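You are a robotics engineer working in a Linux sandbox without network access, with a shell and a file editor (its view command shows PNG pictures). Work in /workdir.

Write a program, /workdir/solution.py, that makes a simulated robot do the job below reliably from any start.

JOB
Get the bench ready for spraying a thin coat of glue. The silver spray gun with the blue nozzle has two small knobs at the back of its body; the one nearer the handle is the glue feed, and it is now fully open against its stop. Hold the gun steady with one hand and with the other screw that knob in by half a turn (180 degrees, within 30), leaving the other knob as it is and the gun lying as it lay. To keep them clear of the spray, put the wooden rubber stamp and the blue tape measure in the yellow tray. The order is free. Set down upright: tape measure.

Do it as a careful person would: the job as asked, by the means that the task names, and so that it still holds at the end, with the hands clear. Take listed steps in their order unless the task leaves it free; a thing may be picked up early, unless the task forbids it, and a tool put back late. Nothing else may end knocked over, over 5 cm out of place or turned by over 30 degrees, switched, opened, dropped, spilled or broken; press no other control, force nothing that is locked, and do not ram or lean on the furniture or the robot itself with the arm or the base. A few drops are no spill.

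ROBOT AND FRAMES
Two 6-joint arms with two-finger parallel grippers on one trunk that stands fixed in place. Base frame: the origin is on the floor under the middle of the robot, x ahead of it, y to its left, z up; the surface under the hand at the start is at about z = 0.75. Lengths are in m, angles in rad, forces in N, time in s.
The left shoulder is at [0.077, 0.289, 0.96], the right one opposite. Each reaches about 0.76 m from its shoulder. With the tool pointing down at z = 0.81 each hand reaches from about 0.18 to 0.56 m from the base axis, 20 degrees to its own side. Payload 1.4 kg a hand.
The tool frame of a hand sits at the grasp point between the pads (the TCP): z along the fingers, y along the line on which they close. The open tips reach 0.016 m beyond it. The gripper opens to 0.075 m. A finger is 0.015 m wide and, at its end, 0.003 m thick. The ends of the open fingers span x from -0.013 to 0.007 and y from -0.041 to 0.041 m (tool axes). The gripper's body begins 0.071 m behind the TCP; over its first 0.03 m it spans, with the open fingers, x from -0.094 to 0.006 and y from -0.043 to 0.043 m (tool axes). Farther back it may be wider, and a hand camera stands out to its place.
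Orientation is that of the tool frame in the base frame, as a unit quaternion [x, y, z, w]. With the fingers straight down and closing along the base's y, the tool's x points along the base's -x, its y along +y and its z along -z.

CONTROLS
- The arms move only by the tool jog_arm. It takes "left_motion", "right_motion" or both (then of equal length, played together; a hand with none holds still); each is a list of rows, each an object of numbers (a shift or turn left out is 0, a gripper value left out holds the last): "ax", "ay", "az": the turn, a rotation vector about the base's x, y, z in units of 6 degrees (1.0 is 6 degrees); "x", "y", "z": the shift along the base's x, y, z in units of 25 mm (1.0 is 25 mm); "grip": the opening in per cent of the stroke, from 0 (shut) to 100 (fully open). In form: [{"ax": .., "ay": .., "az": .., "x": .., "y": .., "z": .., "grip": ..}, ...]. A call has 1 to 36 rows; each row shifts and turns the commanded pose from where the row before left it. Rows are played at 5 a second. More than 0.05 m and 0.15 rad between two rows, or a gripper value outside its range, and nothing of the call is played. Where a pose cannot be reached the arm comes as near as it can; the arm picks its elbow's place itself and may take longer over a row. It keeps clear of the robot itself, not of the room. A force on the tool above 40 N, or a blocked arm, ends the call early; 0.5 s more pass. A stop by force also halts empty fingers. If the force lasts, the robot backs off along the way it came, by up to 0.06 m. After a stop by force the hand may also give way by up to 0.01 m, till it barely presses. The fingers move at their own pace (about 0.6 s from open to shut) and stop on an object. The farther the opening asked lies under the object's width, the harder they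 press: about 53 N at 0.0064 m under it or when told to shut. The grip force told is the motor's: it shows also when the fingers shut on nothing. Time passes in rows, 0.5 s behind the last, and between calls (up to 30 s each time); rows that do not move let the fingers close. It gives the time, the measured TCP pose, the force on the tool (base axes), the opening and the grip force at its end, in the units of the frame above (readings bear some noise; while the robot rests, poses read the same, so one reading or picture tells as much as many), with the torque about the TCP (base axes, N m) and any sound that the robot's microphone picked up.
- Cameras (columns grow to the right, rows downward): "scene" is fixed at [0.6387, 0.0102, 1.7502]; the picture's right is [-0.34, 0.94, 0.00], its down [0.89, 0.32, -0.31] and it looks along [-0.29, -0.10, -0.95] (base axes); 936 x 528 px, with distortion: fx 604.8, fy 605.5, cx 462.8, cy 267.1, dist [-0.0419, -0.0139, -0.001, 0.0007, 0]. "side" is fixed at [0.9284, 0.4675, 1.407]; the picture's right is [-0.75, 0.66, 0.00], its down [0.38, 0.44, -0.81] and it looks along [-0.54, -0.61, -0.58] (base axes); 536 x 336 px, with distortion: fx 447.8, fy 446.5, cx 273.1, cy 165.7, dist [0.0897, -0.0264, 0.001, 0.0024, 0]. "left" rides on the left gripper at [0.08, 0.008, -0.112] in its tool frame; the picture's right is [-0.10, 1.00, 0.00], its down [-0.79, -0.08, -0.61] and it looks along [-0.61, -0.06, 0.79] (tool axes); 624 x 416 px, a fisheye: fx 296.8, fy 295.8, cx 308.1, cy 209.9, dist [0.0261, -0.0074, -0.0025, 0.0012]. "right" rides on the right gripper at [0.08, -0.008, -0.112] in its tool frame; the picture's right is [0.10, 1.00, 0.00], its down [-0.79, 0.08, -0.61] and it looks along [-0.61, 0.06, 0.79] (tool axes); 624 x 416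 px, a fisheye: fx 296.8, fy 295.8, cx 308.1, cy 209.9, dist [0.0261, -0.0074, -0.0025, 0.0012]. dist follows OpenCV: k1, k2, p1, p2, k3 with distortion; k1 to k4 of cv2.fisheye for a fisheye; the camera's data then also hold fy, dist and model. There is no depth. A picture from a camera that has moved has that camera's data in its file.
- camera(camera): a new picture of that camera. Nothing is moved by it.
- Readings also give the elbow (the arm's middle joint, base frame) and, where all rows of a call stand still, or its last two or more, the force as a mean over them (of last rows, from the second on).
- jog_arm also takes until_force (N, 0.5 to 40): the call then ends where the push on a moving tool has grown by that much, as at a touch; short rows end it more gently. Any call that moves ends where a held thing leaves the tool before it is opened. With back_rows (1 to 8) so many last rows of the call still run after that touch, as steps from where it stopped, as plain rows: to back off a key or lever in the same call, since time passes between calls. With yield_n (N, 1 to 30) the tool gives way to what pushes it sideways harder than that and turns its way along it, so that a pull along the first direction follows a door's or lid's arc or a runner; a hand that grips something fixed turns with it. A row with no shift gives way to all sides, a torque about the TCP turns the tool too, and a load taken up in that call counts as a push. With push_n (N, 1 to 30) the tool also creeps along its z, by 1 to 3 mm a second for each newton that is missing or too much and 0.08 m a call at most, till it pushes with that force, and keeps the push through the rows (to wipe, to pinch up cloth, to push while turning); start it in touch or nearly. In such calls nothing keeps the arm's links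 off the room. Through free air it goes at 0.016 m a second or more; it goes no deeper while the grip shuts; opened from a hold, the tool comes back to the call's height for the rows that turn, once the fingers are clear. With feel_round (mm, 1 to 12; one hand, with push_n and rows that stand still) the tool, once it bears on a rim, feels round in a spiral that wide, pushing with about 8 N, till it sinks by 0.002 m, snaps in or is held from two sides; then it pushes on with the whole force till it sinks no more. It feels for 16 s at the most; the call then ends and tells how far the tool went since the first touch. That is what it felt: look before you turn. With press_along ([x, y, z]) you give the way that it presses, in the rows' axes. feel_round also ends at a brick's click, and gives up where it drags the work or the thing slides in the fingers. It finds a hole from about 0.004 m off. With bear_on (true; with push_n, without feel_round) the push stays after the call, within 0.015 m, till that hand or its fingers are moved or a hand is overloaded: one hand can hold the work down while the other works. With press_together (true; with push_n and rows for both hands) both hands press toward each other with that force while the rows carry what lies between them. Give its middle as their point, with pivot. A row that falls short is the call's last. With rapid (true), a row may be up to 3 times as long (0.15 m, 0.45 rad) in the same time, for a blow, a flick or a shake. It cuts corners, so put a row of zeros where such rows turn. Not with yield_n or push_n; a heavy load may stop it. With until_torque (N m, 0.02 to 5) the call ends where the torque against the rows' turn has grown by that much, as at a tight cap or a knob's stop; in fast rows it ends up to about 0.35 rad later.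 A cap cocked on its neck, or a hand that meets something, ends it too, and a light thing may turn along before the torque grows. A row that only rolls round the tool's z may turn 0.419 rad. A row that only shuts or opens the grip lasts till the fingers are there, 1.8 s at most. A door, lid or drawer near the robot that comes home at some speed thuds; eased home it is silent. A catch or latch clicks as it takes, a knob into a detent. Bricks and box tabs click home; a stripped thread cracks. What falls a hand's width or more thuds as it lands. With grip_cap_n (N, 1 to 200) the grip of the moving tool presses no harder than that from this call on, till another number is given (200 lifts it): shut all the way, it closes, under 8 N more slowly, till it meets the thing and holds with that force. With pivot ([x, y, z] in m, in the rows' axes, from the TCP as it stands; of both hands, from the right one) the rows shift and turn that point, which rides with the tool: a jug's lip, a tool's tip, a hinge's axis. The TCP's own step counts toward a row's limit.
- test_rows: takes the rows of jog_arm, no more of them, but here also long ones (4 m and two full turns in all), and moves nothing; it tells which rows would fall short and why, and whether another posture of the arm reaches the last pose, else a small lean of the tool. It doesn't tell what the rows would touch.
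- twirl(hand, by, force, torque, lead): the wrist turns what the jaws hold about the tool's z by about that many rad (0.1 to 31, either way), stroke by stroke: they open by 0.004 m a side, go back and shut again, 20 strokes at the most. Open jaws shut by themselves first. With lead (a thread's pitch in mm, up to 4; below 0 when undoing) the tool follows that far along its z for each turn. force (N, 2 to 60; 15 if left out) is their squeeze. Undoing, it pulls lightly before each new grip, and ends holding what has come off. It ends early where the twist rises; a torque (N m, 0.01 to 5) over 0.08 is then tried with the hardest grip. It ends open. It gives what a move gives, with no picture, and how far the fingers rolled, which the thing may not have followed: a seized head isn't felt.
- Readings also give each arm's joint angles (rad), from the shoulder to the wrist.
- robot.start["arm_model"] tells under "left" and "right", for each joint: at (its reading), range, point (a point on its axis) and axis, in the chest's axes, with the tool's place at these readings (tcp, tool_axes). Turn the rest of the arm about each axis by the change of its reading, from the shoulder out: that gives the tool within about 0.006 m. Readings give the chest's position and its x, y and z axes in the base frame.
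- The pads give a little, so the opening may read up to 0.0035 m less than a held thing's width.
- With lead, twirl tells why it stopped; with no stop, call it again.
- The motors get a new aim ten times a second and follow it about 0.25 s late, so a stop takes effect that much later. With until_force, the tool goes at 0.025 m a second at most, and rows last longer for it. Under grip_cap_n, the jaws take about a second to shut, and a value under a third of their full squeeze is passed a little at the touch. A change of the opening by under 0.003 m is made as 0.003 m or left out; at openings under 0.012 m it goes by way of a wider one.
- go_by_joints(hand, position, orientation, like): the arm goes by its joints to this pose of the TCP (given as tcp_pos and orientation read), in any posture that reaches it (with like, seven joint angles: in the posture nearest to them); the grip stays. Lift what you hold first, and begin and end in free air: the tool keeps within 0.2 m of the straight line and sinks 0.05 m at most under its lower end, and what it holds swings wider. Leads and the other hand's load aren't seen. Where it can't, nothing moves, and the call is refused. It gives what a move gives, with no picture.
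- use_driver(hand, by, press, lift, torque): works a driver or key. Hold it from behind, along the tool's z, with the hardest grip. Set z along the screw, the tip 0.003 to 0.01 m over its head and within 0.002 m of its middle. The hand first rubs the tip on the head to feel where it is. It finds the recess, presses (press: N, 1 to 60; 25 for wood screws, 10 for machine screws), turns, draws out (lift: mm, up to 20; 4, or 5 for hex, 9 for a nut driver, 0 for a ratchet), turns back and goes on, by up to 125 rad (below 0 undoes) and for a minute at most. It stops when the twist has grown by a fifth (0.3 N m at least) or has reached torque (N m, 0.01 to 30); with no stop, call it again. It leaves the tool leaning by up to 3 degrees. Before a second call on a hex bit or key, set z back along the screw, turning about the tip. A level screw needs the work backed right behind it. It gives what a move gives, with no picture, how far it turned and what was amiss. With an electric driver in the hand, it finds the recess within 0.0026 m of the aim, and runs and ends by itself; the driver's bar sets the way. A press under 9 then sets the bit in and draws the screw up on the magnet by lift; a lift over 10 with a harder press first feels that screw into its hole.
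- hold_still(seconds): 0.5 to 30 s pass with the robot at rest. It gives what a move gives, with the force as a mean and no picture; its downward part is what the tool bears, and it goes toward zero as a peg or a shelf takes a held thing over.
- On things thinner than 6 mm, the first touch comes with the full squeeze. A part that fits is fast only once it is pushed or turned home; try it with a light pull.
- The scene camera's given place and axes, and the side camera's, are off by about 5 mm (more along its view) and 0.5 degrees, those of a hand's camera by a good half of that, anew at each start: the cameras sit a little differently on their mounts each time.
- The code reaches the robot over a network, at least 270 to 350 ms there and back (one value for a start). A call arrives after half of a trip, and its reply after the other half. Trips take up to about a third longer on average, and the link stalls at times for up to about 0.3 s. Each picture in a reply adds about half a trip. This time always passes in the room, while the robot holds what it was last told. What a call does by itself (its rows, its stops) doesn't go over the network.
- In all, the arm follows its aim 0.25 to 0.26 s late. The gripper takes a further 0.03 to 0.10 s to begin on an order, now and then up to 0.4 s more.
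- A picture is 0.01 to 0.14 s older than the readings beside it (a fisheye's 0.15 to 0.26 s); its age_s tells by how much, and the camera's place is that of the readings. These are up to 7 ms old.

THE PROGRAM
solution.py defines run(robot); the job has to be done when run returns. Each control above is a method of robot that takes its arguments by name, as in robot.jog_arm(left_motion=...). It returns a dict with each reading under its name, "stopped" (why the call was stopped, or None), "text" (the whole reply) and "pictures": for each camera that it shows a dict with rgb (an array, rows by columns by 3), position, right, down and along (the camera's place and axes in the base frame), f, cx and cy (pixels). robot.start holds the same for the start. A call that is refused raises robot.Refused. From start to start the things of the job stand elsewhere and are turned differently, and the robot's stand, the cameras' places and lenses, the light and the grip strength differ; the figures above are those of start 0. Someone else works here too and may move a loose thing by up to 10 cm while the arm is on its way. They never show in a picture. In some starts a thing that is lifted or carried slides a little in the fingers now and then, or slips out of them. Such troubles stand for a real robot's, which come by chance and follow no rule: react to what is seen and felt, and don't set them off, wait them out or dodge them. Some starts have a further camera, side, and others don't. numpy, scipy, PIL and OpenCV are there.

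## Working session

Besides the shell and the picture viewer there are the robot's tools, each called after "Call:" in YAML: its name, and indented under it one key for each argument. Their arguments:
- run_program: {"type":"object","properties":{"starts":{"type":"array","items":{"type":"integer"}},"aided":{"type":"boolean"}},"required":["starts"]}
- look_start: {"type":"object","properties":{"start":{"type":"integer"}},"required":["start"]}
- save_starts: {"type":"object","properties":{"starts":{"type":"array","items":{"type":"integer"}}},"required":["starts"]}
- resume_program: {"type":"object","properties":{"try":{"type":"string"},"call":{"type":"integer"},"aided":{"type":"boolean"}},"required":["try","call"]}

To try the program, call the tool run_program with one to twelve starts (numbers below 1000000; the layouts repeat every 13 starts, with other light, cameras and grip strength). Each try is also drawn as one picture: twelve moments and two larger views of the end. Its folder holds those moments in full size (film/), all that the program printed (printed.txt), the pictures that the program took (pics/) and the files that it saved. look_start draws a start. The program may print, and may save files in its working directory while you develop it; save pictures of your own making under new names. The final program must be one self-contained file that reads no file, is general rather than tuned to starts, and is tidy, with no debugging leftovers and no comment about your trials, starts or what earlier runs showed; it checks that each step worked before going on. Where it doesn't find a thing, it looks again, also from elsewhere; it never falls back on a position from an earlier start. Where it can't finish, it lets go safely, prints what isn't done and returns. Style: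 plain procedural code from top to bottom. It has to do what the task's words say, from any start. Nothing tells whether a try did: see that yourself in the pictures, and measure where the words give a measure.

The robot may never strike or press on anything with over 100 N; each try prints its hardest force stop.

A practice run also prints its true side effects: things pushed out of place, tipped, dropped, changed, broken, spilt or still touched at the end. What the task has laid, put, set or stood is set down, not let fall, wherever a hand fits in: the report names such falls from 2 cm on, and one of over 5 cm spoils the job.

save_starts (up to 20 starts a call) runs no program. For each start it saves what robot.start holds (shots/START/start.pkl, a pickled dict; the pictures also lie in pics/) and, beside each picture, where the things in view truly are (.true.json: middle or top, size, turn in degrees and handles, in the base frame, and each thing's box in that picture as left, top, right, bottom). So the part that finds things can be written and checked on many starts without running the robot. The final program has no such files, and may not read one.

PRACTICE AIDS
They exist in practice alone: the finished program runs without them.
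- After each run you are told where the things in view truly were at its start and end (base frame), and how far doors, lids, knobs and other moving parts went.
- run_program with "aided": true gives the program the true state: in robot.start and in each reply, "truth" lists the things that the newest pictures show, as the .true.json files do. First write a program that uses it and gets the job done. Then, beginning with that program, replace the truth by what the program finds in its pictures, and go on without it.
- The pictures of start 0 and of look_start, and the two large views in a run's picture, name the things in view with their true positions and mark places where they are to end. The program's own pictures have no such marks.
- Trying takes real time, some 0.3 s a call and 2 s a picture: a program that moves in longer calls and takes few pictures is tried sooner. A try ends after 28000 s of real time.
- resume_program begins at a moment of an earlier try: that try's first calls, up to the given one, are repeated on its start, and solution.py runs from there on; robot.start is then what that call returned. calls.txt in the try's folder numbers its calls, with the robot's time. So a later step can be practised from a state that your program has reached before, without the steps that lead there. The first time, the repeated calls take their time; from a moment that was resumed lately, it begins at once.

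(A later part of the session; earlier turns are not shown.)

View /workdir/v/m0.png

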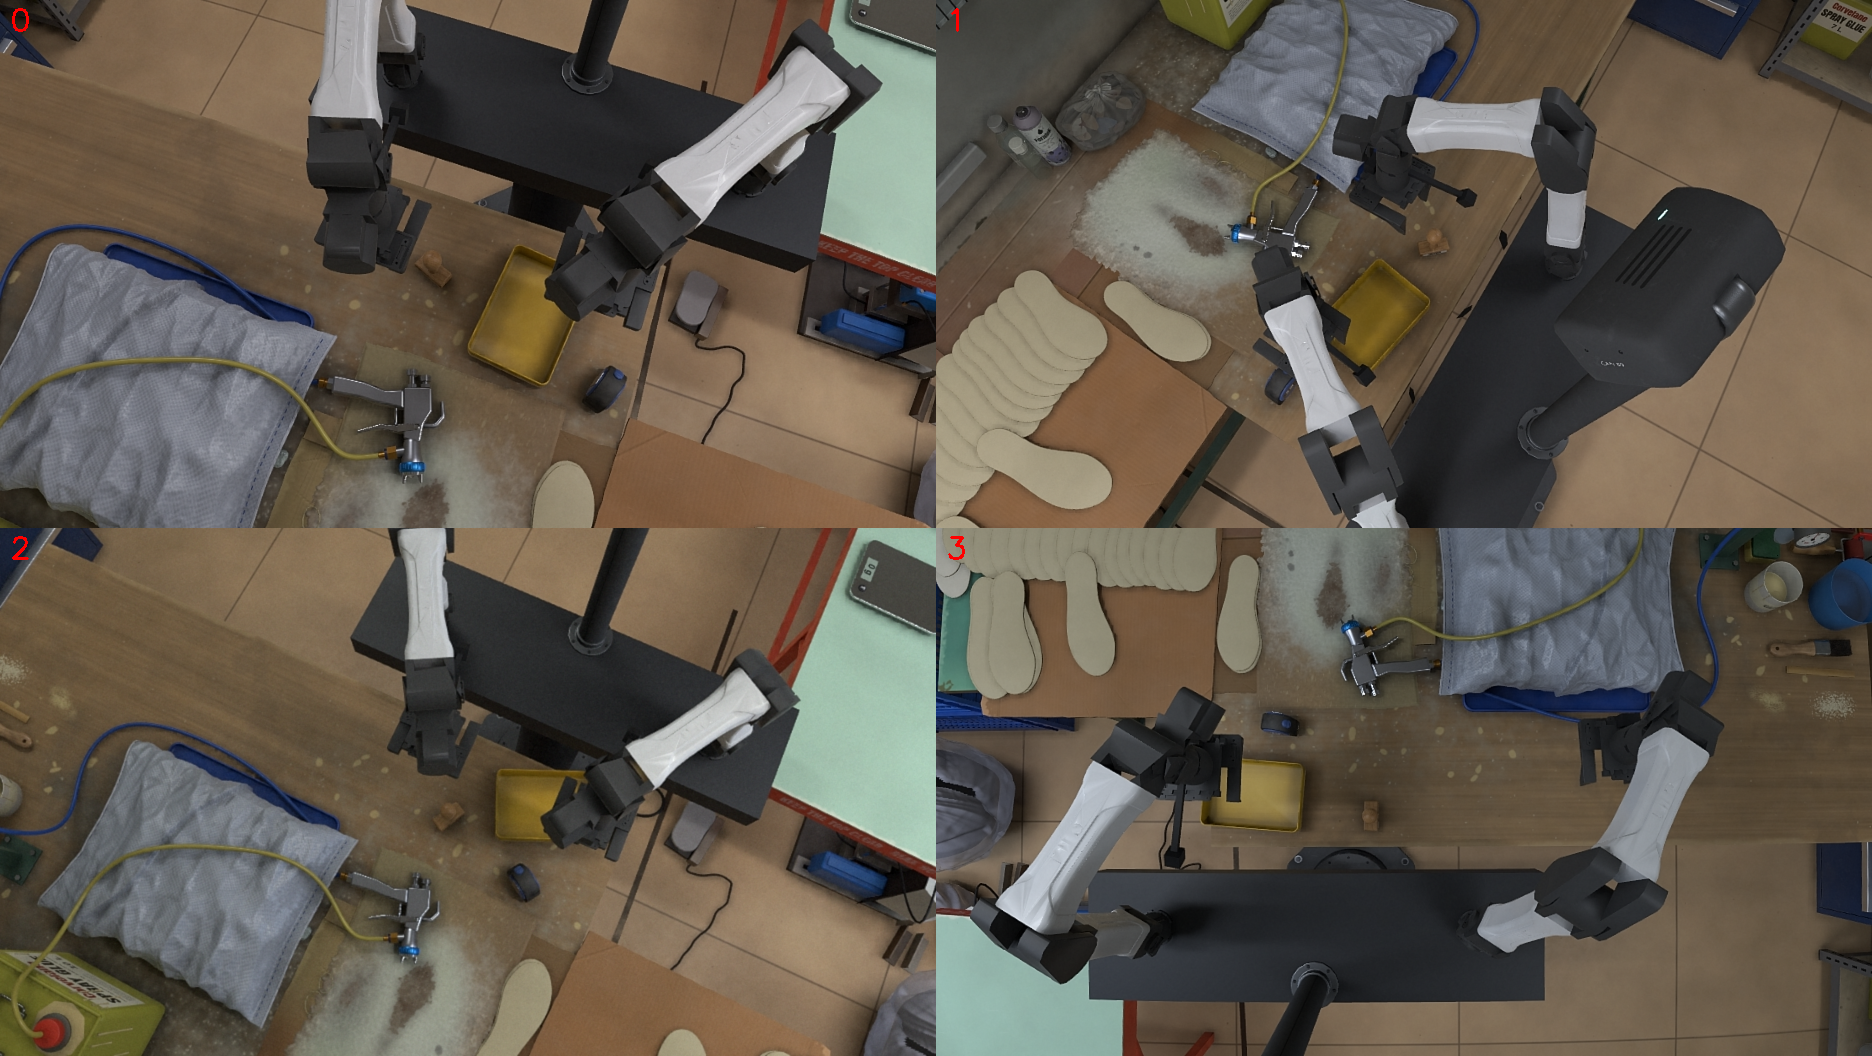

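View /workdir/v/m1.png

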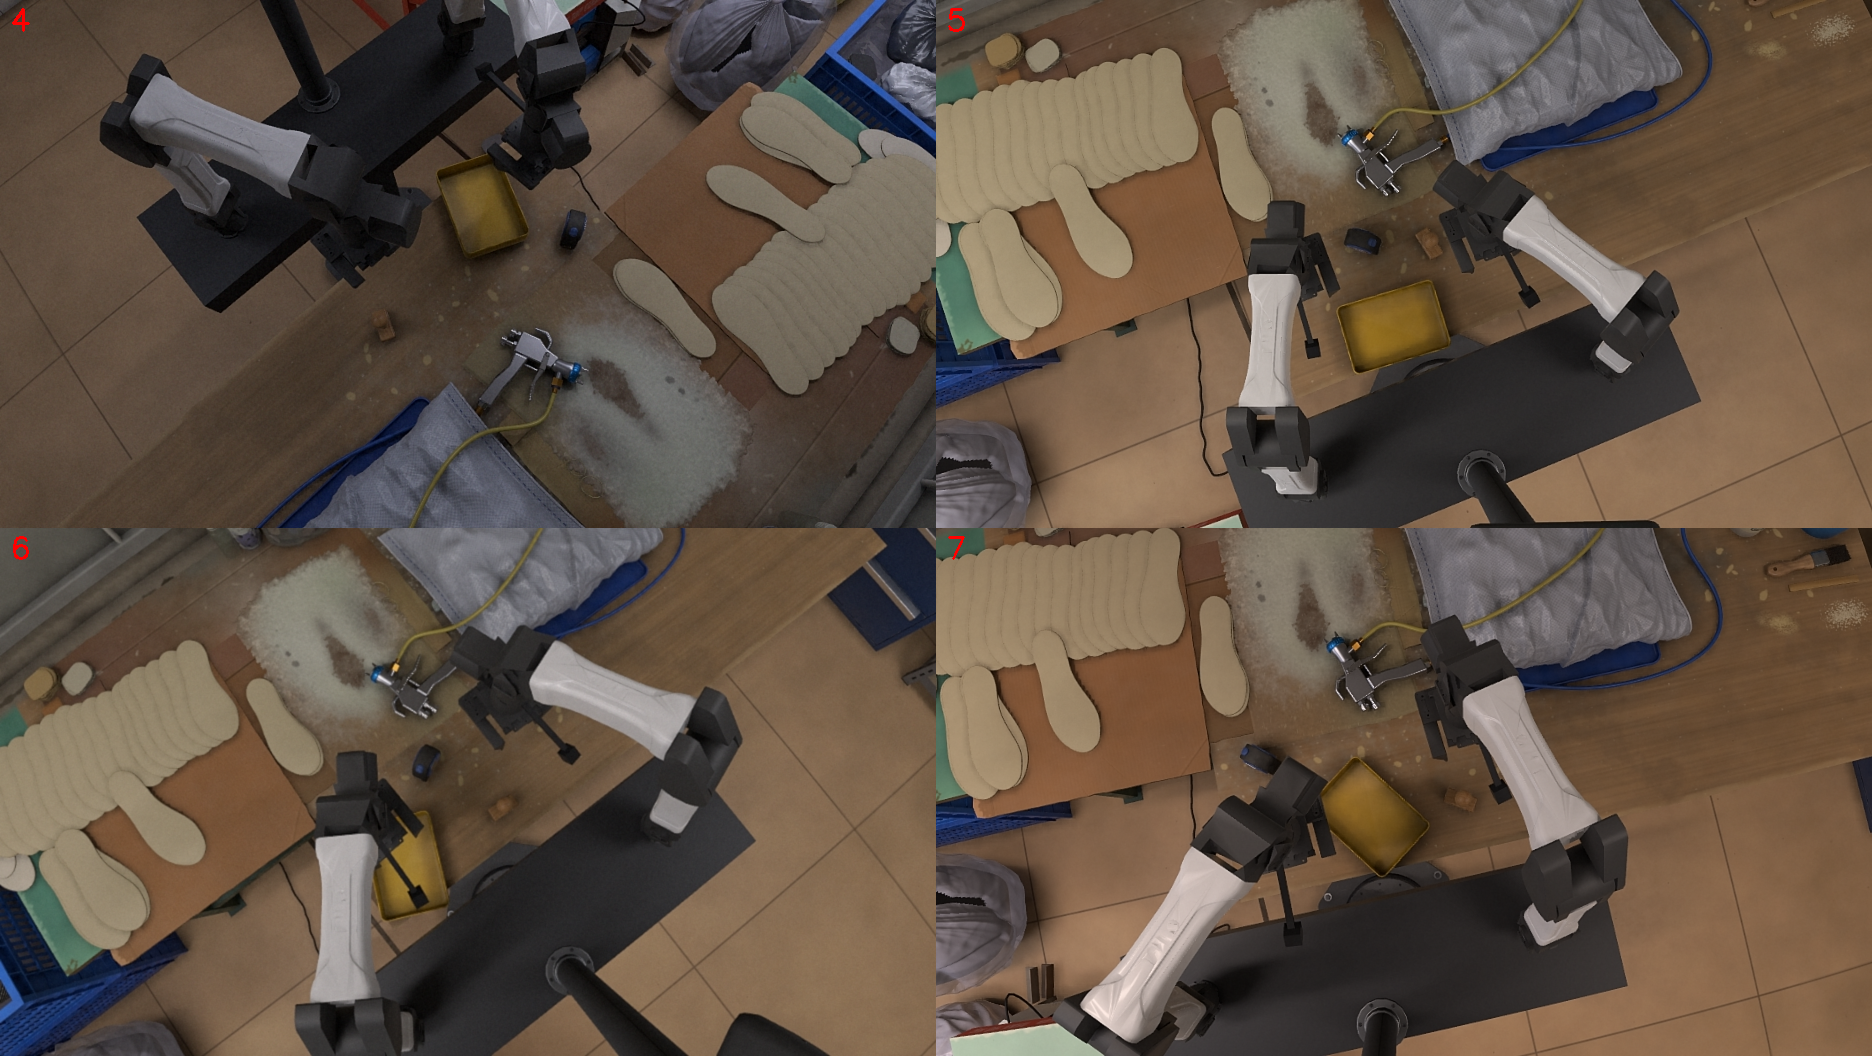

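View /workdir/v/m2.png

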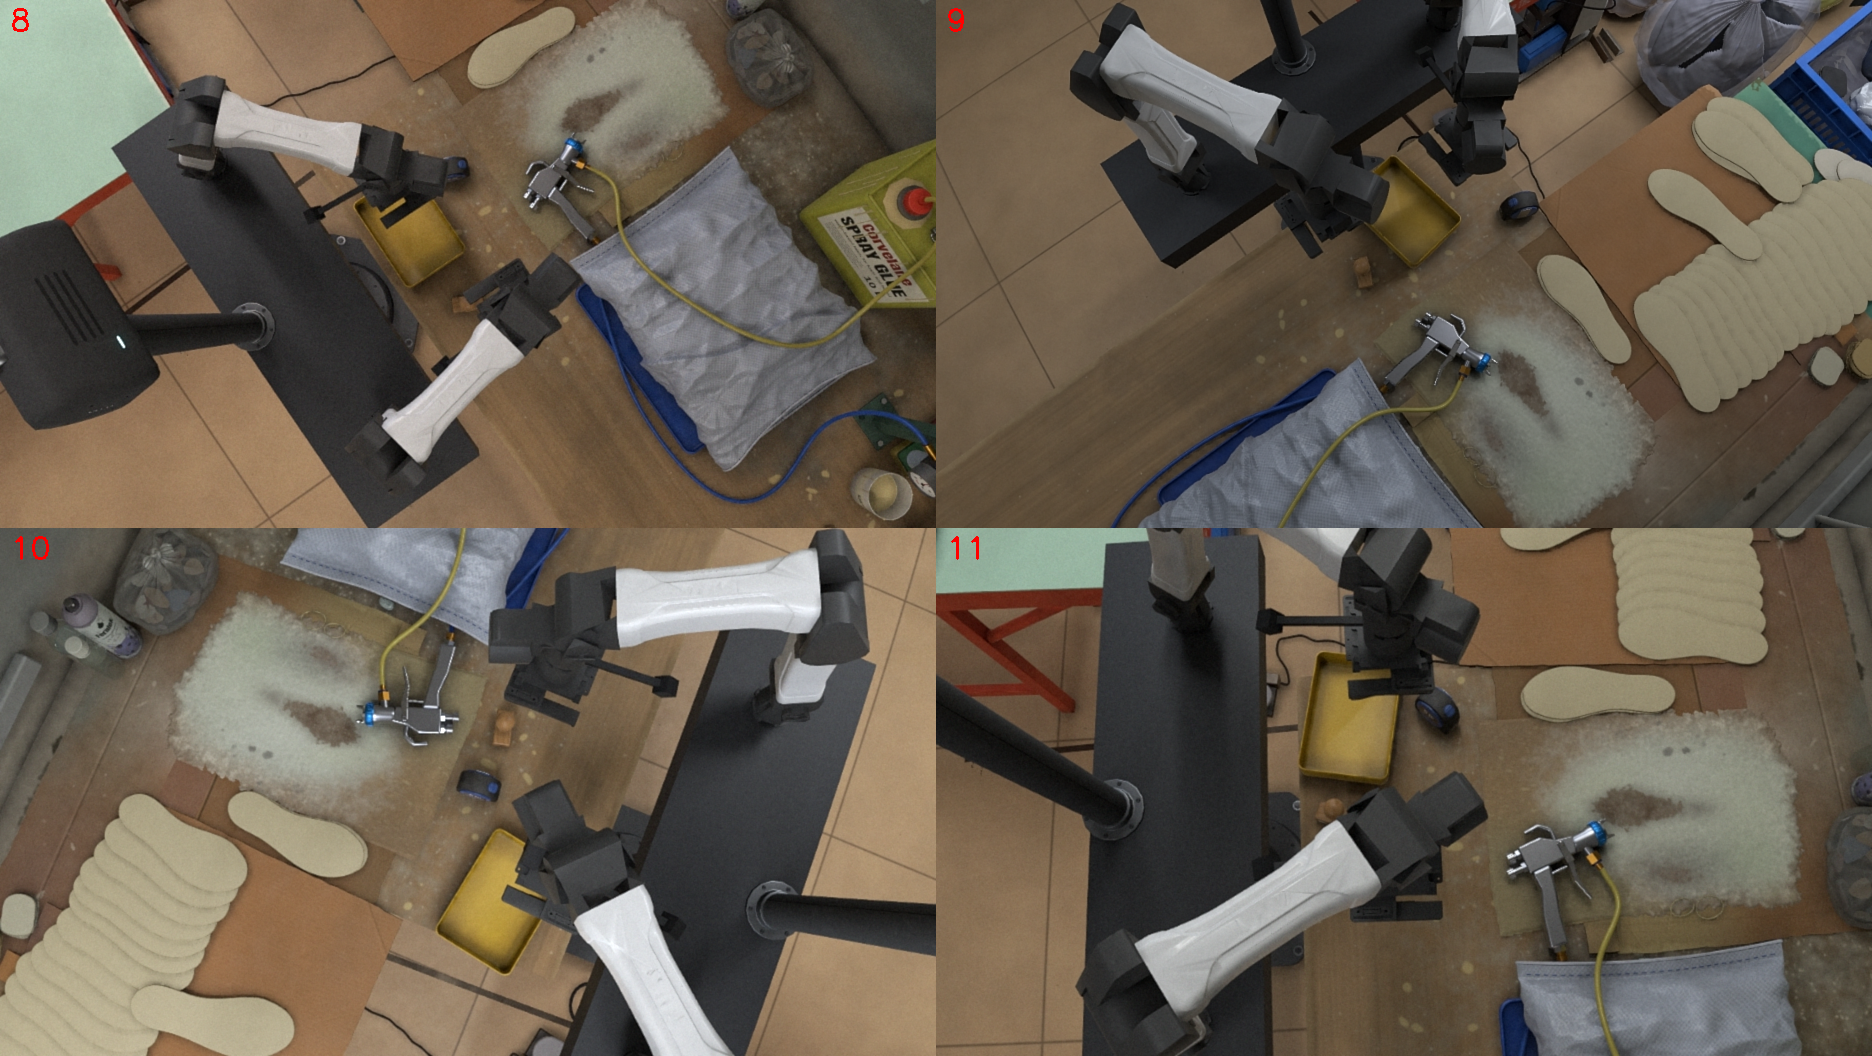

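View /workdir/v/m3.png

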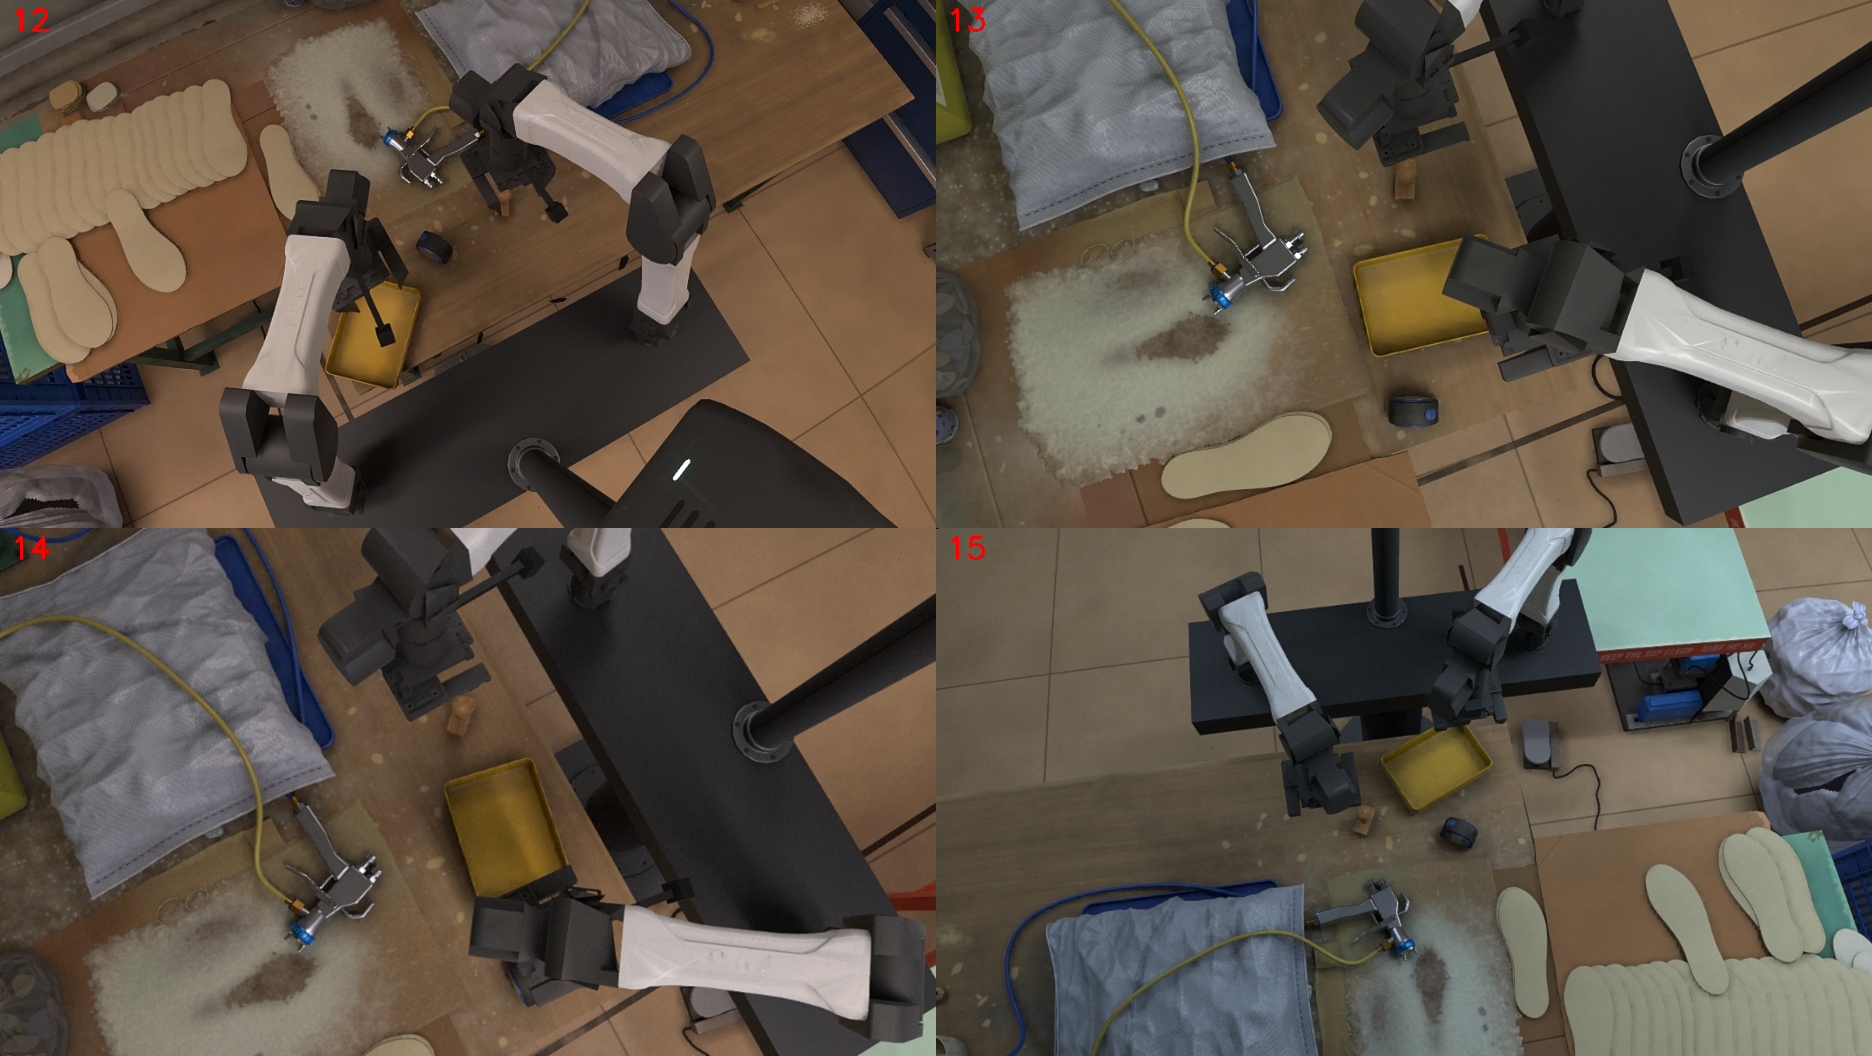

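```bash
cd /workdir; cat > truth.py <<'E'
import json,glob,pickle,sys
def truth(s):
    T={}
    for f in sorted(glob.glob(f'/workdir/shots/{s}/pics/*.true.json')):
        for t in json.load(open(f))['things']: T.setdefault(t['name'],t)
    return T
def start(s): return pickle.load(open(f'/workdir/shots/{s}/start.pkl','rb'))
if __name__=='__main__':
  for s in range(20):
    T=truth(s); d=start(s)
    print(s,list(d['pictures']),d['left_tcp_pos'],d['right_tcp_pos'],d['chest position'], d['pictures']['scene']['position'], d['pictures']['scene']['rgb'].shape)
    for n in ['glue spray gun','check stamp','tape measure','heel pad tray']:
        t=T.get(n); print('   ',n,t and (t['centre'],t['size'],t['yaw'],t['tilt'],t['foot_top_z']))
    for n in ['glue flow knob','spray width knob']:
        t=T.get(n); print('   ',n,t and (t['centre'],t['handles'],t['axis'],t['pivot'],t['now'],t['shut_open']))
    print('    others',[ (n,t.get('centre')) for n,t in T.items() if n not in ['glue spray gun','check stamp','tape measure','heel pad tray','glue flow knob','spray width knob','spray gun trigger','pad tray']])
E
python3 truth.py
```

```text
0 ['scene', 'right', 'left', 'side'] [0.3166, 0.1014, 0.9529] [0.343, -0.1942, 0.952] [0.0001, 0.0001, 0.9598] [0.6387 0.0102 1.7502] (528, 936, 3)
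    glue spray gun ([0.618, -0.128, 0.771], [0.159, 0.038, 0.204], 21.0, 91, [0.745, 0.797])
    check stamp ([0.349, -0.141, 0.789], [0.062, 0.032, 0.078], -112.0, 0, [0.75, 0.828])
    tape measure ([0.448, 0.185, 0.783], [0.072, 0.032, 0.067], 161.0, 1, [0.75, 0.817])
    heel pad tray ([0.372, 0.037, 0.77], [0.2, 0.14, 0.04], 174.0, 0, [0.75, 0.79])
    glue flow knob ([0.527, -0.111, 0.765], [[0.524, -0.112, 0.764]], [-0.93, -0.36, -0.07], [0.537, -0.107, 0.765], 360.0, [0.0, 360.0])
    spray width knob ([0.527, -0.088, 0.765], [[0.526, -0.089, 0.765]], [-0.93, -0.36, -0.07], [0.529, -0.088, 0.765], 180.0, [0.0, 180.0])
    others [('crumpled film scrap', [0.718, -0.259, 0.755]), ('medium foam insole', [0.696, 0.176, 0.755])]
1 ['scene', 'right', 'left', 'side'] [0.3203, 0.0901, 0.953] [0.3344, -0.2082, 0.9519] [0.0002, -0.0, 0.9599] [0.0788 0.27   2.0483] (528, 936, 3)
    glue spray gun ([0.618, -0.128, 0.771], [0.159, 0.038, 0.204], 21.0, 91, [0.745, 0.797])
    check stamp ([0.304, -0.244, 0.789], [0.062, 0.032, 0.078], -137.0, 0, [0.75, 0.828])
    tape measure ([0.405, 0.149, 0.783], [0.072, 0.032, 0.067], -94.0, 1, [0.75, 0.817])
    heel pad tray ([0.33, -0.047, 0.77], [0.2, 0.14, 0.04], -101.0, 0, [0.75, 0.79])
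    glue flow knob ([0.527, -0.111, 0.765], [[0.524, -0.112, 0.764]], [-0.93, -0.36, -0.07], [0.537, -0.107, 0.765], 360.0, [0.0, 360.0])
    spray width knob ([0.527, -0.088, 0.765], [[0.526, -0.089, 0.765]], [-0.93, -0.36, -0.07], [0.529, -0.088, 0.765], 180.0, [0.0, 180.0])
    others [('medium foam insole', [0.696, 0.176, 0.755]), ('crumpled film scrap', [0.718, -0.259, 0.755])]
2 ['scene', 'right', 'left', 'side'] [0.3059, 0.1343, 0.978] [0.2937, -0.1588, 0.9886] [0.0001, -0.0001, 0.9601] [0.6404 0.0503 2.1143] (528, 936, 3)
    glue spray gun ([0.618, -0.128, 0.771], [0.159, 0.038, 0.204], 21.0, 91, [0.745, 0.797])
    check stamp ([0.39, -0.107, 0.789], [0.062, 0.032, 0.078], -27.0, 0, [0.75, 0.828])
    tape measure ([0.448, 0.083, 0.783], [0.072, 0.032, 0.067], -122.0, 1, [0.75, 0.817])
    heel pad tray ([0.289, 0.061, 0.77], [0.2, 0.14, 0.04], 114.0, 0, [0.75, 0.79])
    glue flow knob ([0.527, -0.111, 0.765], [[0.524, -0.112, 0.764]], [-0.93, -0.36, -0.07], [0.537, -0.107, 0.765], 360.0, [0.0, 360.0])
    spray width knob ([0.527, -0.088, 0.765], [[0.526, -0.089, 0.765]], [-0.93, -0.36, -0.07], [0.529, -0.088, 0.765], 180.0, [0.0, 180.0])
    others [('medium foam insole', [0.696, 0.176, 0.755])]
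3 ['scene', 'right', 'left', 'side'] [0.3008, 0.1449, 0.9874] [0.3295, -0.5203, 0.9529] [0.0, 0.0001, 0.9601] [ 0.28   -0.1473  1.7988] (528, 936, 3)
    glue spray gun ([0.618, -0.128, 0.771], [0.159, 0.038, 0.204], 21.0, 91, [0.745, 0.797])
    check stamp ([0.27, -0.102, 0.789], [0.062, 0.032, 0.078], -1.0, 0, [0.75, 0.828])
    tape measure ([0.457, 0.086, 0.783], [0.072, 0.032, 0.067], -99.0, 1, [0.75, 0.817])
    heel pad tray ([0.314, 0.139, 0.77], [0.2, 0.14, 0.04], -95.0, 0, [0.75, 0.79])
    glue flow knob ([0.527, -0.111, 0.765], [[0.524, -0.112, 0.764]], [-0.93, -0.36, -0.07], [0.537, -0.107, 0.765], 360.0, [0.0, 360.0])
    spray width knob ([0.527, -0.088, 0.765], [[0.526, -0.089, 0.765]], [-0.93, -0.36, -0.07], [0.529, -0.088, 0.765], 180.0, [0.0, 180.0])
    others [('blue air hose', [0.591, -0.649, 0.797]), ('blue crate lid', [0.658, -0.495, 0.757]), ('woven sack of foam blanks', [0.708, -0.491, 0.824]), ('yellow glue hose', [0.769, -0.456, 0.901])]
4 ['scene', 'right', 'left', 'side'] [0.3566, 0.1594, 0.9517] [0.2969, -0.1518, 0.9811] [0.0, -0.0001, 0.9602] [ 0.6316 -0.2214  1.7364] (528, 936, 3)
    glue spray gun ([0.668, -0.078, 0.771], [0.159, 0.038, 0.204], 21.0, 91, [0.745, 0.797])
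    check stamp ([0.39, -0.214, 0.789], [0.062, 0.032, 0.078], 159.0, 0, [0.75, 0.828])
    tape measure ([0.508, 0.202, 0.783], [0.072, 0.032, 0.067], -60.0, 1, [0.75, 0.817])
    heel pad tray ([0.339, 0.103, 0.77], [0.2, 0.14, 0.04], -24.0, 0, [0.75, 0.79])
    glue flow knob ([0.577, -0.061, 0.765], [[0.574, -0.062, 0.764]], [-0.93, -0.36, -0.07], [0.587, -0.057, 0.765], 360.0, [0.0, 360.0])
    spray width knob ([0.577, -0.039, 0.765], [[0.576, -0.039, 0.765]], [-0.93, -0.36, -0.07], [0.579, -0.038, 0.765], 180.0, [0.0, 180.0])
    others [('medium foam insole', [0.746, 0.226, 0.755])]
5 ['scene', 'right', 'left', 'side'] [0.358, 0.1701, 0.9527] [0.3027, -0.1416, 0.99] [0.0001, 0.0, 0.9601] [0.2321 0.0509 2.1318] (528, 936, 3)
    glue spray gun ([0.618, -0.078, 0.771], [0.159, 0.038, 0.204], 21.0, 91, [0.745, 0.797])
    check stamp ([0.397, -0.08, 0.789], [0.062, 0.032, 0.078], 10.0, 0, [0.75, 0.828])
    tape measure ([0.449, 0.045, 0.783], [0.072, 0.032, 0.067], -128.0, 1, [0.75, 0.817])
    heel pad tray ([0.266, 0.05, 0.77], [0.2, 0.14, 0.04], 85.0, 0, [0.75, 0.79])
    glue flow knob ([0.527, -0.061, 0.765], [[0.524, -0.062, 0.764]], [-0.93, -0.36, -0.07], [0.537, -0.057, 0.765], 360.0, [0.0, 360.0])
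    spray width knob ([0.527, -0.038, 0.765], [[0.526, -0.039, 0.765]], [-0.93, -0.36, -0.07], [0.529, -0.038, 0.765], 180.0, [0.0, 180.0])
    others [('medium foam insole', [0.696, 0.226, 0.755])]
6 ['scene', 'right', 'left', 'side'] [0.3156, 0.113, 0.9522] [0.351, -0.179, 0.952] [-0.0002, 0.0, 0.9599] [0.2295 0.0255 1.8047] (528, 936, 3)
    glue spray gun ([0.618, -0.128, 0.771], [0.159, 0.038, 0.204], 21.0, 91, [0.745, 0.797])
    check stamp ([0.27, -0.099, 0.789], [0.062, 0.032, 0.078], -93.0, 0, [0.75, 0.828])
    tape measure ([0.441, -0.027, 0.783], [0.072, 0.032, 0.067], 116.0, 1, [0.75, 0.817])
    heel pad tray ([0.295, 0.134, 0.77], [0.2, 0.14, 0.04], -24.0, 0, [0.75, 0.79])
    glue flow knob ([0.527, -0.111, 0.765], [[0.524, -0.112, 0.764]], [-0.93, -0.36, -0.07], [0.537, -0.107, 0.765], 360.0, [0.0, 360.0])
    spray width knob ([0.527, -0.088, 0.765], [[0.526, -0.089, 0.765]], [-0.93, -0.36, -0.07], [0.529, -0.088, 0.765], 180.0, [0.0, 180.0])
    others [('crumpled film scrap', [0.718, -0.259, 0.755]), ('medium foam insole', [0.696, 0.176, 0.755])]
7 ['scene', 'right', 'left', 'side'] [0.267, 0.0539, 0.9981] [0.3758, -0.2376, 0.9521] [-0.0001, -0.0, 0.9602] [ 0.2694 -0.1069  1.7695] (528, 936, 3)
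    glue spray gun ([0.618, -0.128, 0.771], [0.159, 0.038, 0.204], 21.0, 91, [0.745, 0.797])
    check stamp ([0.307, -0.232, 0.789], [0.062, 0.032, 0.078], -124.0, 0, [0.75, 0.828])
    tape measure ([0.469, 0.133, 0.783], [0.072, 0.032, 0.067], 50.0, 1, [0.75, 0.817])
    heel pad tray ([0.314, -0.051, 0.77], [0.2, 0.14, 0.04], -145.0, 0, [0.75, 0.79])
    glue flow knob ([0.527, -0.111, 0.765], [[0.524, -0.112, 0.764]], [-0.93, -0.36, -0.07], [0.537, -0.107, 0.765], 360.0, [0.0, 360.0])
    spray width knob ([0.527, -0.088, 0.765], [[0.526, -0.089, 0.765]], [-0.93, -0.36, -0.07], [0.529, -0.088, 0.765], 180.0, [0.0, 180.0])
    others [('crumpled film scrap', [0.718, -0.259, 0.755]), ('blue crate lid', [0.658, -0.495, 0.757]), ('woven sack of foam blanks', [0.708, -0.491, 0.824])]
8 ['scene', 'right', 'left', 'side'] [0.2707, 0.0412, 0.9526] [0.3119, -0.2403, 1.0213] [-0.0, -0.0, 0.96] [ 0.2872 -0.1935  2.109 ] (528, 936, 3)
    glue spray gun ([0.618, -0.128, 0.771], [0.159, 0.038, 0.204], 21.0, 91, [0.745, 0.797])
    check stamp ([0.306, -0.194, 0.789], [0.062, 0.032, 0.078], 151.0, 0, [0.75, 0.828])
    tape measure ([0.431, 0.041, 0.783], [0.072, 0.032, 0.067], -22.0, 1, [0.75, 0.817])
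    heel pad tray ([0.298, -0.006, 0.77], [0.2, 0.14, 0.04], -91.0, 0, [0.75, 0.79])
    glue flow knob ([0.527, -0.111, 0.765], [[0.524, -0.112, 0.764]], [-0.93, -0.36, -0.07], [0.537, -0.107, 0.765], 360.0, [0.0, 360.0])
    spray width knob ([0.527, -0.088, 0.765], [[0.526, -0.089, 0.765]], [-0.93, -0.36, -0.07], [0.529, -0.088, 0.765], 180.0, [0.0, 180.0])
    others []
9 ['scene', 'right', 'left', 'side'] [0.3174, 0.0999, 0.9527] [0.2977, -0.1496, 0.9886] [0.0002, -0.0001, 0.96] [ 0.5981 -0.2117  1.7488] (528, 936, 3)
    glue spray gun ([0.618, -0.128, 0.771], [0.159, 0.038, 0.204], 21.0, 91, [0.745, 0.797])
    check stamp ([0.38, -0.139, 0.789], [0.062, 0.032, 0.078], 156.0, 0, [0.75, 0.828])
    tape measure ([0.461, 0.196, 0.783], [0.072, 0.032, 0.067], -114.0, 1, [0.75, 0.817])
    heel pad tray ([0.327, 0.0, 0.77], [0.2, 0.14, 0.04], -172.0, 0, [0.75, 0.79])
    glue flow knob ([0.527, -0.111, 0.765], [[0.524, -0.112, 0.764]], [-0.93, -0.36, -0.07], [0.537, -0.107, 0.765], 360.0, [0.0, 360.0])
    spray width knob ([0.527, -0.088, 0.765], [[0.526, -0.089, 0.765]], [-0.93, -0.36, -0.07], [0.529, -0.088, 0.765], 180.0, [0.0, 180.0])
    others [('medium foam insole', [0.696, 0.176, 0.755])]
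10 ['scene', 'right', 'left', 'side'] [0.2606, 0.0776, 0.9815] [0.3572, -0.1662, 0.952] [0.0002, -0.0, 0.96] [0.4083 0.1225 1.788 ] (528, 936, 3)
    glue spray gun ([0.618, -0.128, 0.771], [0.159, 0.038, 0.204], 21.0, 91, [0.745, 0.797])
    check stamp ([0.442, -0.127, 0.789], [0.062, 0.032, 0.078], -76.0, 0, [0.75, 0.828])
    tape measure ([0.442, -0.016, 0.783], [0.072, 0.032, 0.067], -174.0, 1, [0.75, 0.817])
    heel pad tray ([0.336, 0.145, 0.77], [0.2, 0.14, 0.04], -99.0, 0, [0.75, 0.79])
    glue flow knob ([0.527, -0.111, 0.765], [[0.524, -0.112, 0.764]], [-0.93, -0.36, -0.07], [0.537, -0.107, 0.765], 360.0, [0.0, 360.0])
    spray width knob ([0.527, -0.088, 0.765], [[0.526, -0.089, 0.765]], [-0.93, -0.36, -0.07], [0.529, -0.088, 0.765], 180.0, [0.0, 180.0])
    others [('crumpled film scrap', [0.718, -0.259, 0.755])]
11 ['scene', 'right', 'left', 'side'] [0.3062, 0.1322, 0.9947] [0.3062, -0.1282, 0.9878] [0.0002, 0.0001, 0.9599] [ 0.3336 -0.2274  1.7959] (528, 936, 3)
    glue spray gun ([0.618, -0.128, 0.771], [0.159, 0.038, 0.204], 21.0, 91, [0.745, 0.797])
    check stamp ([0.263, -0.006, 0.789], [0.062, 0.032, 0.078], -21.0, 0, [0.75, 0.828])
    tape measure ([0.431, 0.155, 0.783], [0.072, 0.032, 0.067], -47.0, 1, [0.75, 0.817])
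    heel pad tray ([0.294, 0.151, 0.77], [0.2, 0.14, 0.04], 79.0, 0, [0.75, 0.79])
    glue flow knob ([0.527, -0.111, 0.765], [[0.524, -0.112, 0.764]], [-0.93, -0.36, -0.07], [0.537, -0.107, 0.765], 360.0, [0.0, 360.0])
    spray width knob ([0.527, -0.088, 0.765], [[0.526, -0.089, 0.765]], [-0.93, -0.36, -0.07], [0.529, -0.088, 0.765], 180.0, [0.0, 180.0])
    others []
12 ['scene', 'right', 'left', 'side'] [0.3165, 0.1032, 0.9524] [0.354, -0.1756, 0.952] [0.0001, -0.0, 0.96] [0.1192 0.0573 1.7709] (528, 936, 3)
    glue spray gun ([0.618, -0.128, 0.771], [0.159, 0.038, 0.204], 21.0, 91, [0.745, 0.797])
    check stamp ([0.423, -0.204, 0.789], [0.062, 0.032, 0.078], 151.0, 0, [0.75, 0.828])
    tape measure ([0.397, -0.03, 0.783], [0.072, 0.032, 0.067], 32.0, 1, [0.75, 0.817])
    heel pad tray ([0.299, 0.151, 0.77], [0.2, 0.14, 0.04], -41.0, 0, [0.75, 0.79])
    glue flow knob ([0.527, -0.111, 0.765], [[0.524, -0.112, 0.764]], [-0.93, -0.36, -0.07], [0.537, -0.107, 0.765], 360.0, [0.0, 360.0])
    spray width knob ([0.527, -0.088, 0.765], [[0.526, -0.089, 0.765]], [-0.93, -0.36, -0.07], [0.529, -0.088, 0.765], 180.0, [0.0, 180.0])
    others [('medium foam insole', [0.696, 0.176, 0.755])]
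13 ['scene', 'right', 'left', 'side'] [0.2554, 0.0968, 1.0164] [0.295, -0.156, 0.9775] [0.0001, 0.0001, 0.96] [0.4352 0.0859 1.7738] (528, 936, 3)
    glue spray gun ([0.618, -0.128, 0.771], [0.159, 0.038, 0.204], 21.0, 91, [0.745, 0.797])
    check stamp ([0.349, -0.141, 0.789], [0.062, 0.032, 0.078], -112.0, 0, [0.75, 0.828])
    tape measure ([0.448, 0.185, 0.783], [0.072, 0.032, 0.067], 161.0, 1, [0.75, 0.817])
    heel pad tray ([0.372, 0.037, 0.77], [0.2, 0.14, 0.04], 174.0, 0, [0.75, 0.79])
    glue flow knob ([0.527, -0.111, 0.765], [[0.524, -0.112, 0.764]], [-0.93, -0.36, -0.07], [0.537, -0.107, 0.765], 360.0, [0.0, 360.0])
    spray width knob ([0.527, -0.088, 0.765], [[0.526, -0.089, 0.765]], [-0.93, -0.36, -0.07], [0.529, -0.088, 0.765], 180.0, [0.0, 180.0])
    others []
14 ['scene', 'right', 'left', 'side'] [0.3201, 0.0906, 0.9533] [0.3086, -0.2447, 1.0169] [-0.0001, 0.0001, 0.9598] [0.4399 0.0166 1.7798] (528, 936, 3)
    glue spray gun ([0.618, -0.128, 0.771], [0.159, 0.038, 0.204], 21.0, 91, [0.745, 0.797])
    check stamp ([0.304, -0.244, 0.789], [0.062, 0.032, 0.078], -137.0, 0, [0.75, 0.828])
    tape measure ([0.405, 0.149, 0.783], [0.072, 0.032, 0.067], -94.0, 1, [0.75, 0.817])
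    heel pad tray ([0.33, -0.047, 0.77], [0.2, 0.14, 0.04], -101.0, 0, [0.75, 0.79])
    glue flow knob ([0.527, -0.111, 0.765], [[0.524, -0.112, 0.764]], [-0.93, -0.36, -0.07], [0.537, -0.107, 0.765], 360.0, [0.0, 360.0])
    spray width knob ([0.527, -0.088, 0.765], [[0.526, -0.089, 0.765]], [-0.93, -0.36, -0.07], [0.529, -0.088, 0.765], 180.0, [0.0, 180.0])
    others [('medium foam insole', [0.696, 0.176, 0.755])]
15 ['scene', 'right', 'left', 'side'] [0.2545, 0.0955, 1.0067] [0.3524, -0.1773, 0.9521] [-0.0002, -0.0001, 0.9601] [ 0.803  -0.1026  2.0689] (528, 936, 3)
    glue spray gun ([0.618, -0.128, 0.771], [0.159, 0.038, 0.204], 21.0, 91, [0.745, 0.797])
    check stamp ([0.39, -0.107, 0.789], [0.062, 0.032, 0.078], -27.0, 0, [0.75, 0.828])
    tape measure ([0.448, 0.083, 0.783], [0.072, 0.032, 0.067], -122.0, 1, [0.75, 0.817])
    heel pad tray ([0.289, 0.061, 0.77], [0.2, 0.14, 0.04], 114.0, 0, [0.75, 0.79])
    glue flow knob ([0.527, -0.111, 0.765], [[0.524, -0.112, 0.764]], [-0.93, -0.36, -0.07], [0.537, -0.107, 0.765], 360.0, [0.0, 360.0])
    spray width knob ([0.527, -0.088, 0.765], [[0.526, -0.089, 0.765]], [-0.93, -0.36, -0.07], [0.529, -0.088, 0.765], 180.0, [0.0, 180.0])
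    others [('crumpled film scrap', [0.718, -0.259, 0.755])]
16 ['scene', 'right', 'left', 'side'] [0.3121, 0.1226, 0.9524] [0.2644, -0.4608, 0.9786] [-0.0, -0.0, 0.9601] [ 0.4945 -0.3059  1.7469] (528, 936, 3)
    glue spray gun ([0.618, -0.128, 0.771], [0.159, 0.038, 0.204], 21.0, 91, [0.745, 0.797])
    check stamp ([0.27, -0.102, 0.789], [0.062, 0.032, 0.078], -1.0, 0, [0.75, 0.828])
    tape measure ([0.457, 0.086, 0.783], [0.072, 0.032, 0.067], -99.0, 1, [0.75, 0.817])
    heel pad tray ([0.314, 0.139, 0.77], [0.2, 0.14, 0.04], -95.0, 0, [0.75, 0.79])
    glue flow knob ([0.527, -0.111, 0.765], [[0.524, -0.112, 0.764]], [-0.93, -0.36, -0.07], [0.537, -0.107, 0.765], 360.0, [0.0, 360.0])
    spray width knob ([0.527, -0.088, 0.765], [[0.526, -0.089, 0.765]], [-0.93, -0.36, -0.07], [0.529, -0.088, 0.765], 180.0, [0.0, 180.0])
    others [('blue air hose', [0.591, -0.649, 0.797]), ('medium foam insole', [0.696, 0.176, 0.755])]
17 ['scene', 'right', 'left', 'side'] [0.341, 0.1953, 0.9519] [0.3134, -0.1111, 0.9524] [-0.0001, 0.0002, 0.96] [0.581  0.0161 1.7763] (528, 936, 3)
    glue spray gun ([0.668, -0.077, 0.771], [0.159, 0.038, 0.204], 21.0, 91, [0.745, 0.797])
    check stamp ([0.39, -0.214, 0.789], [0.062, 0.032, 0.078], 159.0, 0, [0.75, 0.828])
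    tape measure ([0.508, 0.202, 0.783], [0.072, 0.032, 0.067], -60.0, 1, [0.75, 0.817])
    heel pad tray ([0.339, 0.103, 0.77], [0.2, 0.14, 0.04], -24.0, 0, [0.75, 0.79])
    glue flow knob ([0.577, -0.061, 0.765], [[0.574, -0.062, 0.764]], [-0.93, -0.36, -0.07], [0.587, -0.057, 0.765], 360.0, [0.0, 360.0])
    spray width knob ([0.577, -0.038, 0.765], [[0.576, -0.039, 0.765]], [-0.93, -0.36, -0.07], [0.579, -0.037, 0.765], 180.0, [0.0, 180.0])
    others [('medium foam insole', [0.746, 0.226, 0.755])]
18 ['scene', 'right', 'left', 'side'] [0.313, 0.1134, 0.9526] [0.3208, -0.5293, 0.9527] [0.0, -0.0, 0.9599] [ 0.4083 -0.0815  1.8029] (528, 936, 3)
    glue spray gun ([0.618, -0.077, 0.771], [0.159, 0.038, 0.204], 21.0, 91, [0.745, 0.797])
    check stamp ([0.397, -0.08, 0.789], [0.062, 0.032, 0.078], 10.0, 0, [0.75, 0.828])
    tape measure ([0.449, 0.045, 0.783], [0.072, 0.032, 0.067], -128.0, 1, [0.75, 0.817])
    heel pad tray ([0.266, 0.05, 0.77], [0.2, 0.14, 0.04], 85.0, 0, [0.75, 0.79])
    glue flow knob ([0.527, -0.061, 0.765], [[0.524, -0.062, 0.764]], [-0.93, -0.36, -0.07], [0.537, -0.057, 0.765], 360.0, [0.0, 360.0])
    spray width knob ([0.527, -0.038, 0.765], [[0.526, -0.039, 0.765]], [-0.93, -0.36, -0.07], [0.529, -0.037, 0.765], 180.0, [0.0, 180.0])
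    others [('blue air hose', [0.591, -0.599, 0.797]), ('blue crate lid', [0.658, -0.445, 0.757]), ('woven sack of foam blanks', [0.709, -0.441, 0.824]), ('medium foam insole', [0.696, 0.226, 0.755])]
19 ['scene', 'right', 'left', 'side'] [0.3041, 0.1384, 1.0112] [0.3773, -0.2168, 0.9516] [0.0, 0.0002, 0.9601] [0.2821 0.0725 1.8088] (528, 936, 3)
    glue spray gun ([0.618, -0.128, 0.771], [0.159, 0.038, 0.204], 21.0, 91, [0.745, 0.797])
    check stamp ([0.27, -0.099, 0.789], [0.062, 0.032, 0.078], -93.0, 0, [0.75, 0.828])
    tape measure ([0.441, -0.027, 0.783], [0.072, 0.032, 0.067], 116.0, 1, [0.75, 0.817])
    heel pad tray ([0.295, 0.134, 0.77], [0.2, 0.14, 0.04], -24.0, 0, [0.75, 0.79])
    glue flow knob ([0.527, -0.111, 0.765], [[0.524, -0.112, 0.764]], [-0.93, -0.36, -0.07], [0.537, -0.107, 0.765], 360.0, [0.0, 360.0])
    spray width knob ([0.527, -0.088, 0.765], [[0.526, -0.089, 0.765]], [-0.93, -0.36, -0.07], [0.529, -0.088, 0.765], 180.0, [0.0, 180.0])
    others [('crumpled film scrap', [0.718, -0.259, 0.755]), ('blue crate lid', [0.658, -0.495, 0.757])]
```

```bash
cd /workdir; cat > geo.py <<'E'
import numpy as np, cv2
def project(cam,P):
    P=np.asarray(P,float); d=P-np.asarray(cam['position'])
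    x=d@np.asarray(cam['right']); y=d@np.asarray(cam['down']); z=d@np.asarray(cam['along'])
    k=cam['dist']
    if cam['model']=='fisheye':
        r=np.hypot(x,y)+1e-12; th=np.arctan2(r,z); t2=th*th
        s=th*(1+t2*(k[0]+t2*(k[1]+t2*(k[2]+t2*k[3]))))/r
        a,b=x*s,y*s
    else:
        x=x/z;y=y/z;r2=x*x+y*y; s=1+r2*(k[0]+r2*(k[1]+r2*k[4]))
        a=x*s+2*k[2]*x*y+k[3]*(r2+2*x*x); b=y*s+k[2]*(r2+2*y*y)+2*k[3]*x*y
    return np.stack([cam['f']*a+cam['cx'],cam['fy']*b+cam['cy']],-1)
def ortho(cam,x0,x1,y0,y1,z,res):
    xs=np.arange(x1,x0,-res); ys=np.arange(y1,y0,-res)
    X,Y=np.meshgrid(xs,ys,indexing='ij')
    uv=project(cam,np.stack([X,Y,np.full_like(X,z)],-1)).astype(np.float32)
    return cv2.remap(cam['rgb'],uv[...,0],uv[...,1],cv2.INTER_CUBIC)
E
python3 -c "
from truth import *; from geo import *
ims=[]
for s in [0,3,10,11,13,14]:
    d=start(s); ims.append(ortho(d['pictures']['scene'],0.48,0.72,-0.28,-0.02,0.775,0.0005))
cv2.imwrite('v/gun.png',np.vstack([np.hstack(ims[:3]),np.hstack(ims[3:])])[...,::-1])
ims=[]
for s in range(12):
    d=start(s); c=d['pictures']['side']; u=project(c,truth(s)['glue spray gun']['centre']); print(c['position'],c['rgb'].shape)
    ims.append(cv2.resize(cv2.getRectSubPix(c['rgb'],(120,100),tuple(u)),None,fx=4,fy=4,interpolation=cv2.INTER_CUBIC))
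cv2.imwrite('v/gun2.png',np.vstack([np.hstack(ims[i:i+4]) for i in (0,4,8)])[...,::-1])
"
```

```text
[0.9284 0.4675 1.407 ] (336, 536, 3)
[ 0.0854 -0.6162  1.4882] (336, 536, 3)
[0.5025 0.569  1.538 ] (336, 536, 3)
[ 0.5531 -0.6693  1.6013] (336, 536, 3)
[0.9256 0.7708 1.7255] (336, 536, 3)
[0.9707 0.2321 1.5036] (336, 536, 3)
[0.0923 1.0089 1.5812] (336, 536, 3)
[1.0108 0.1392 1.4903] (336, 536, 3)
[ 0.7511 -0.4102  1.6145] (336, 536, 3)
[0.8187 0.4782 1.5169] (336, 536, 3)
[0.862  0.5075 1.4704] (336, 536, 3)
[0.1796 0.642  1.5334] (336, 536, 3)
```

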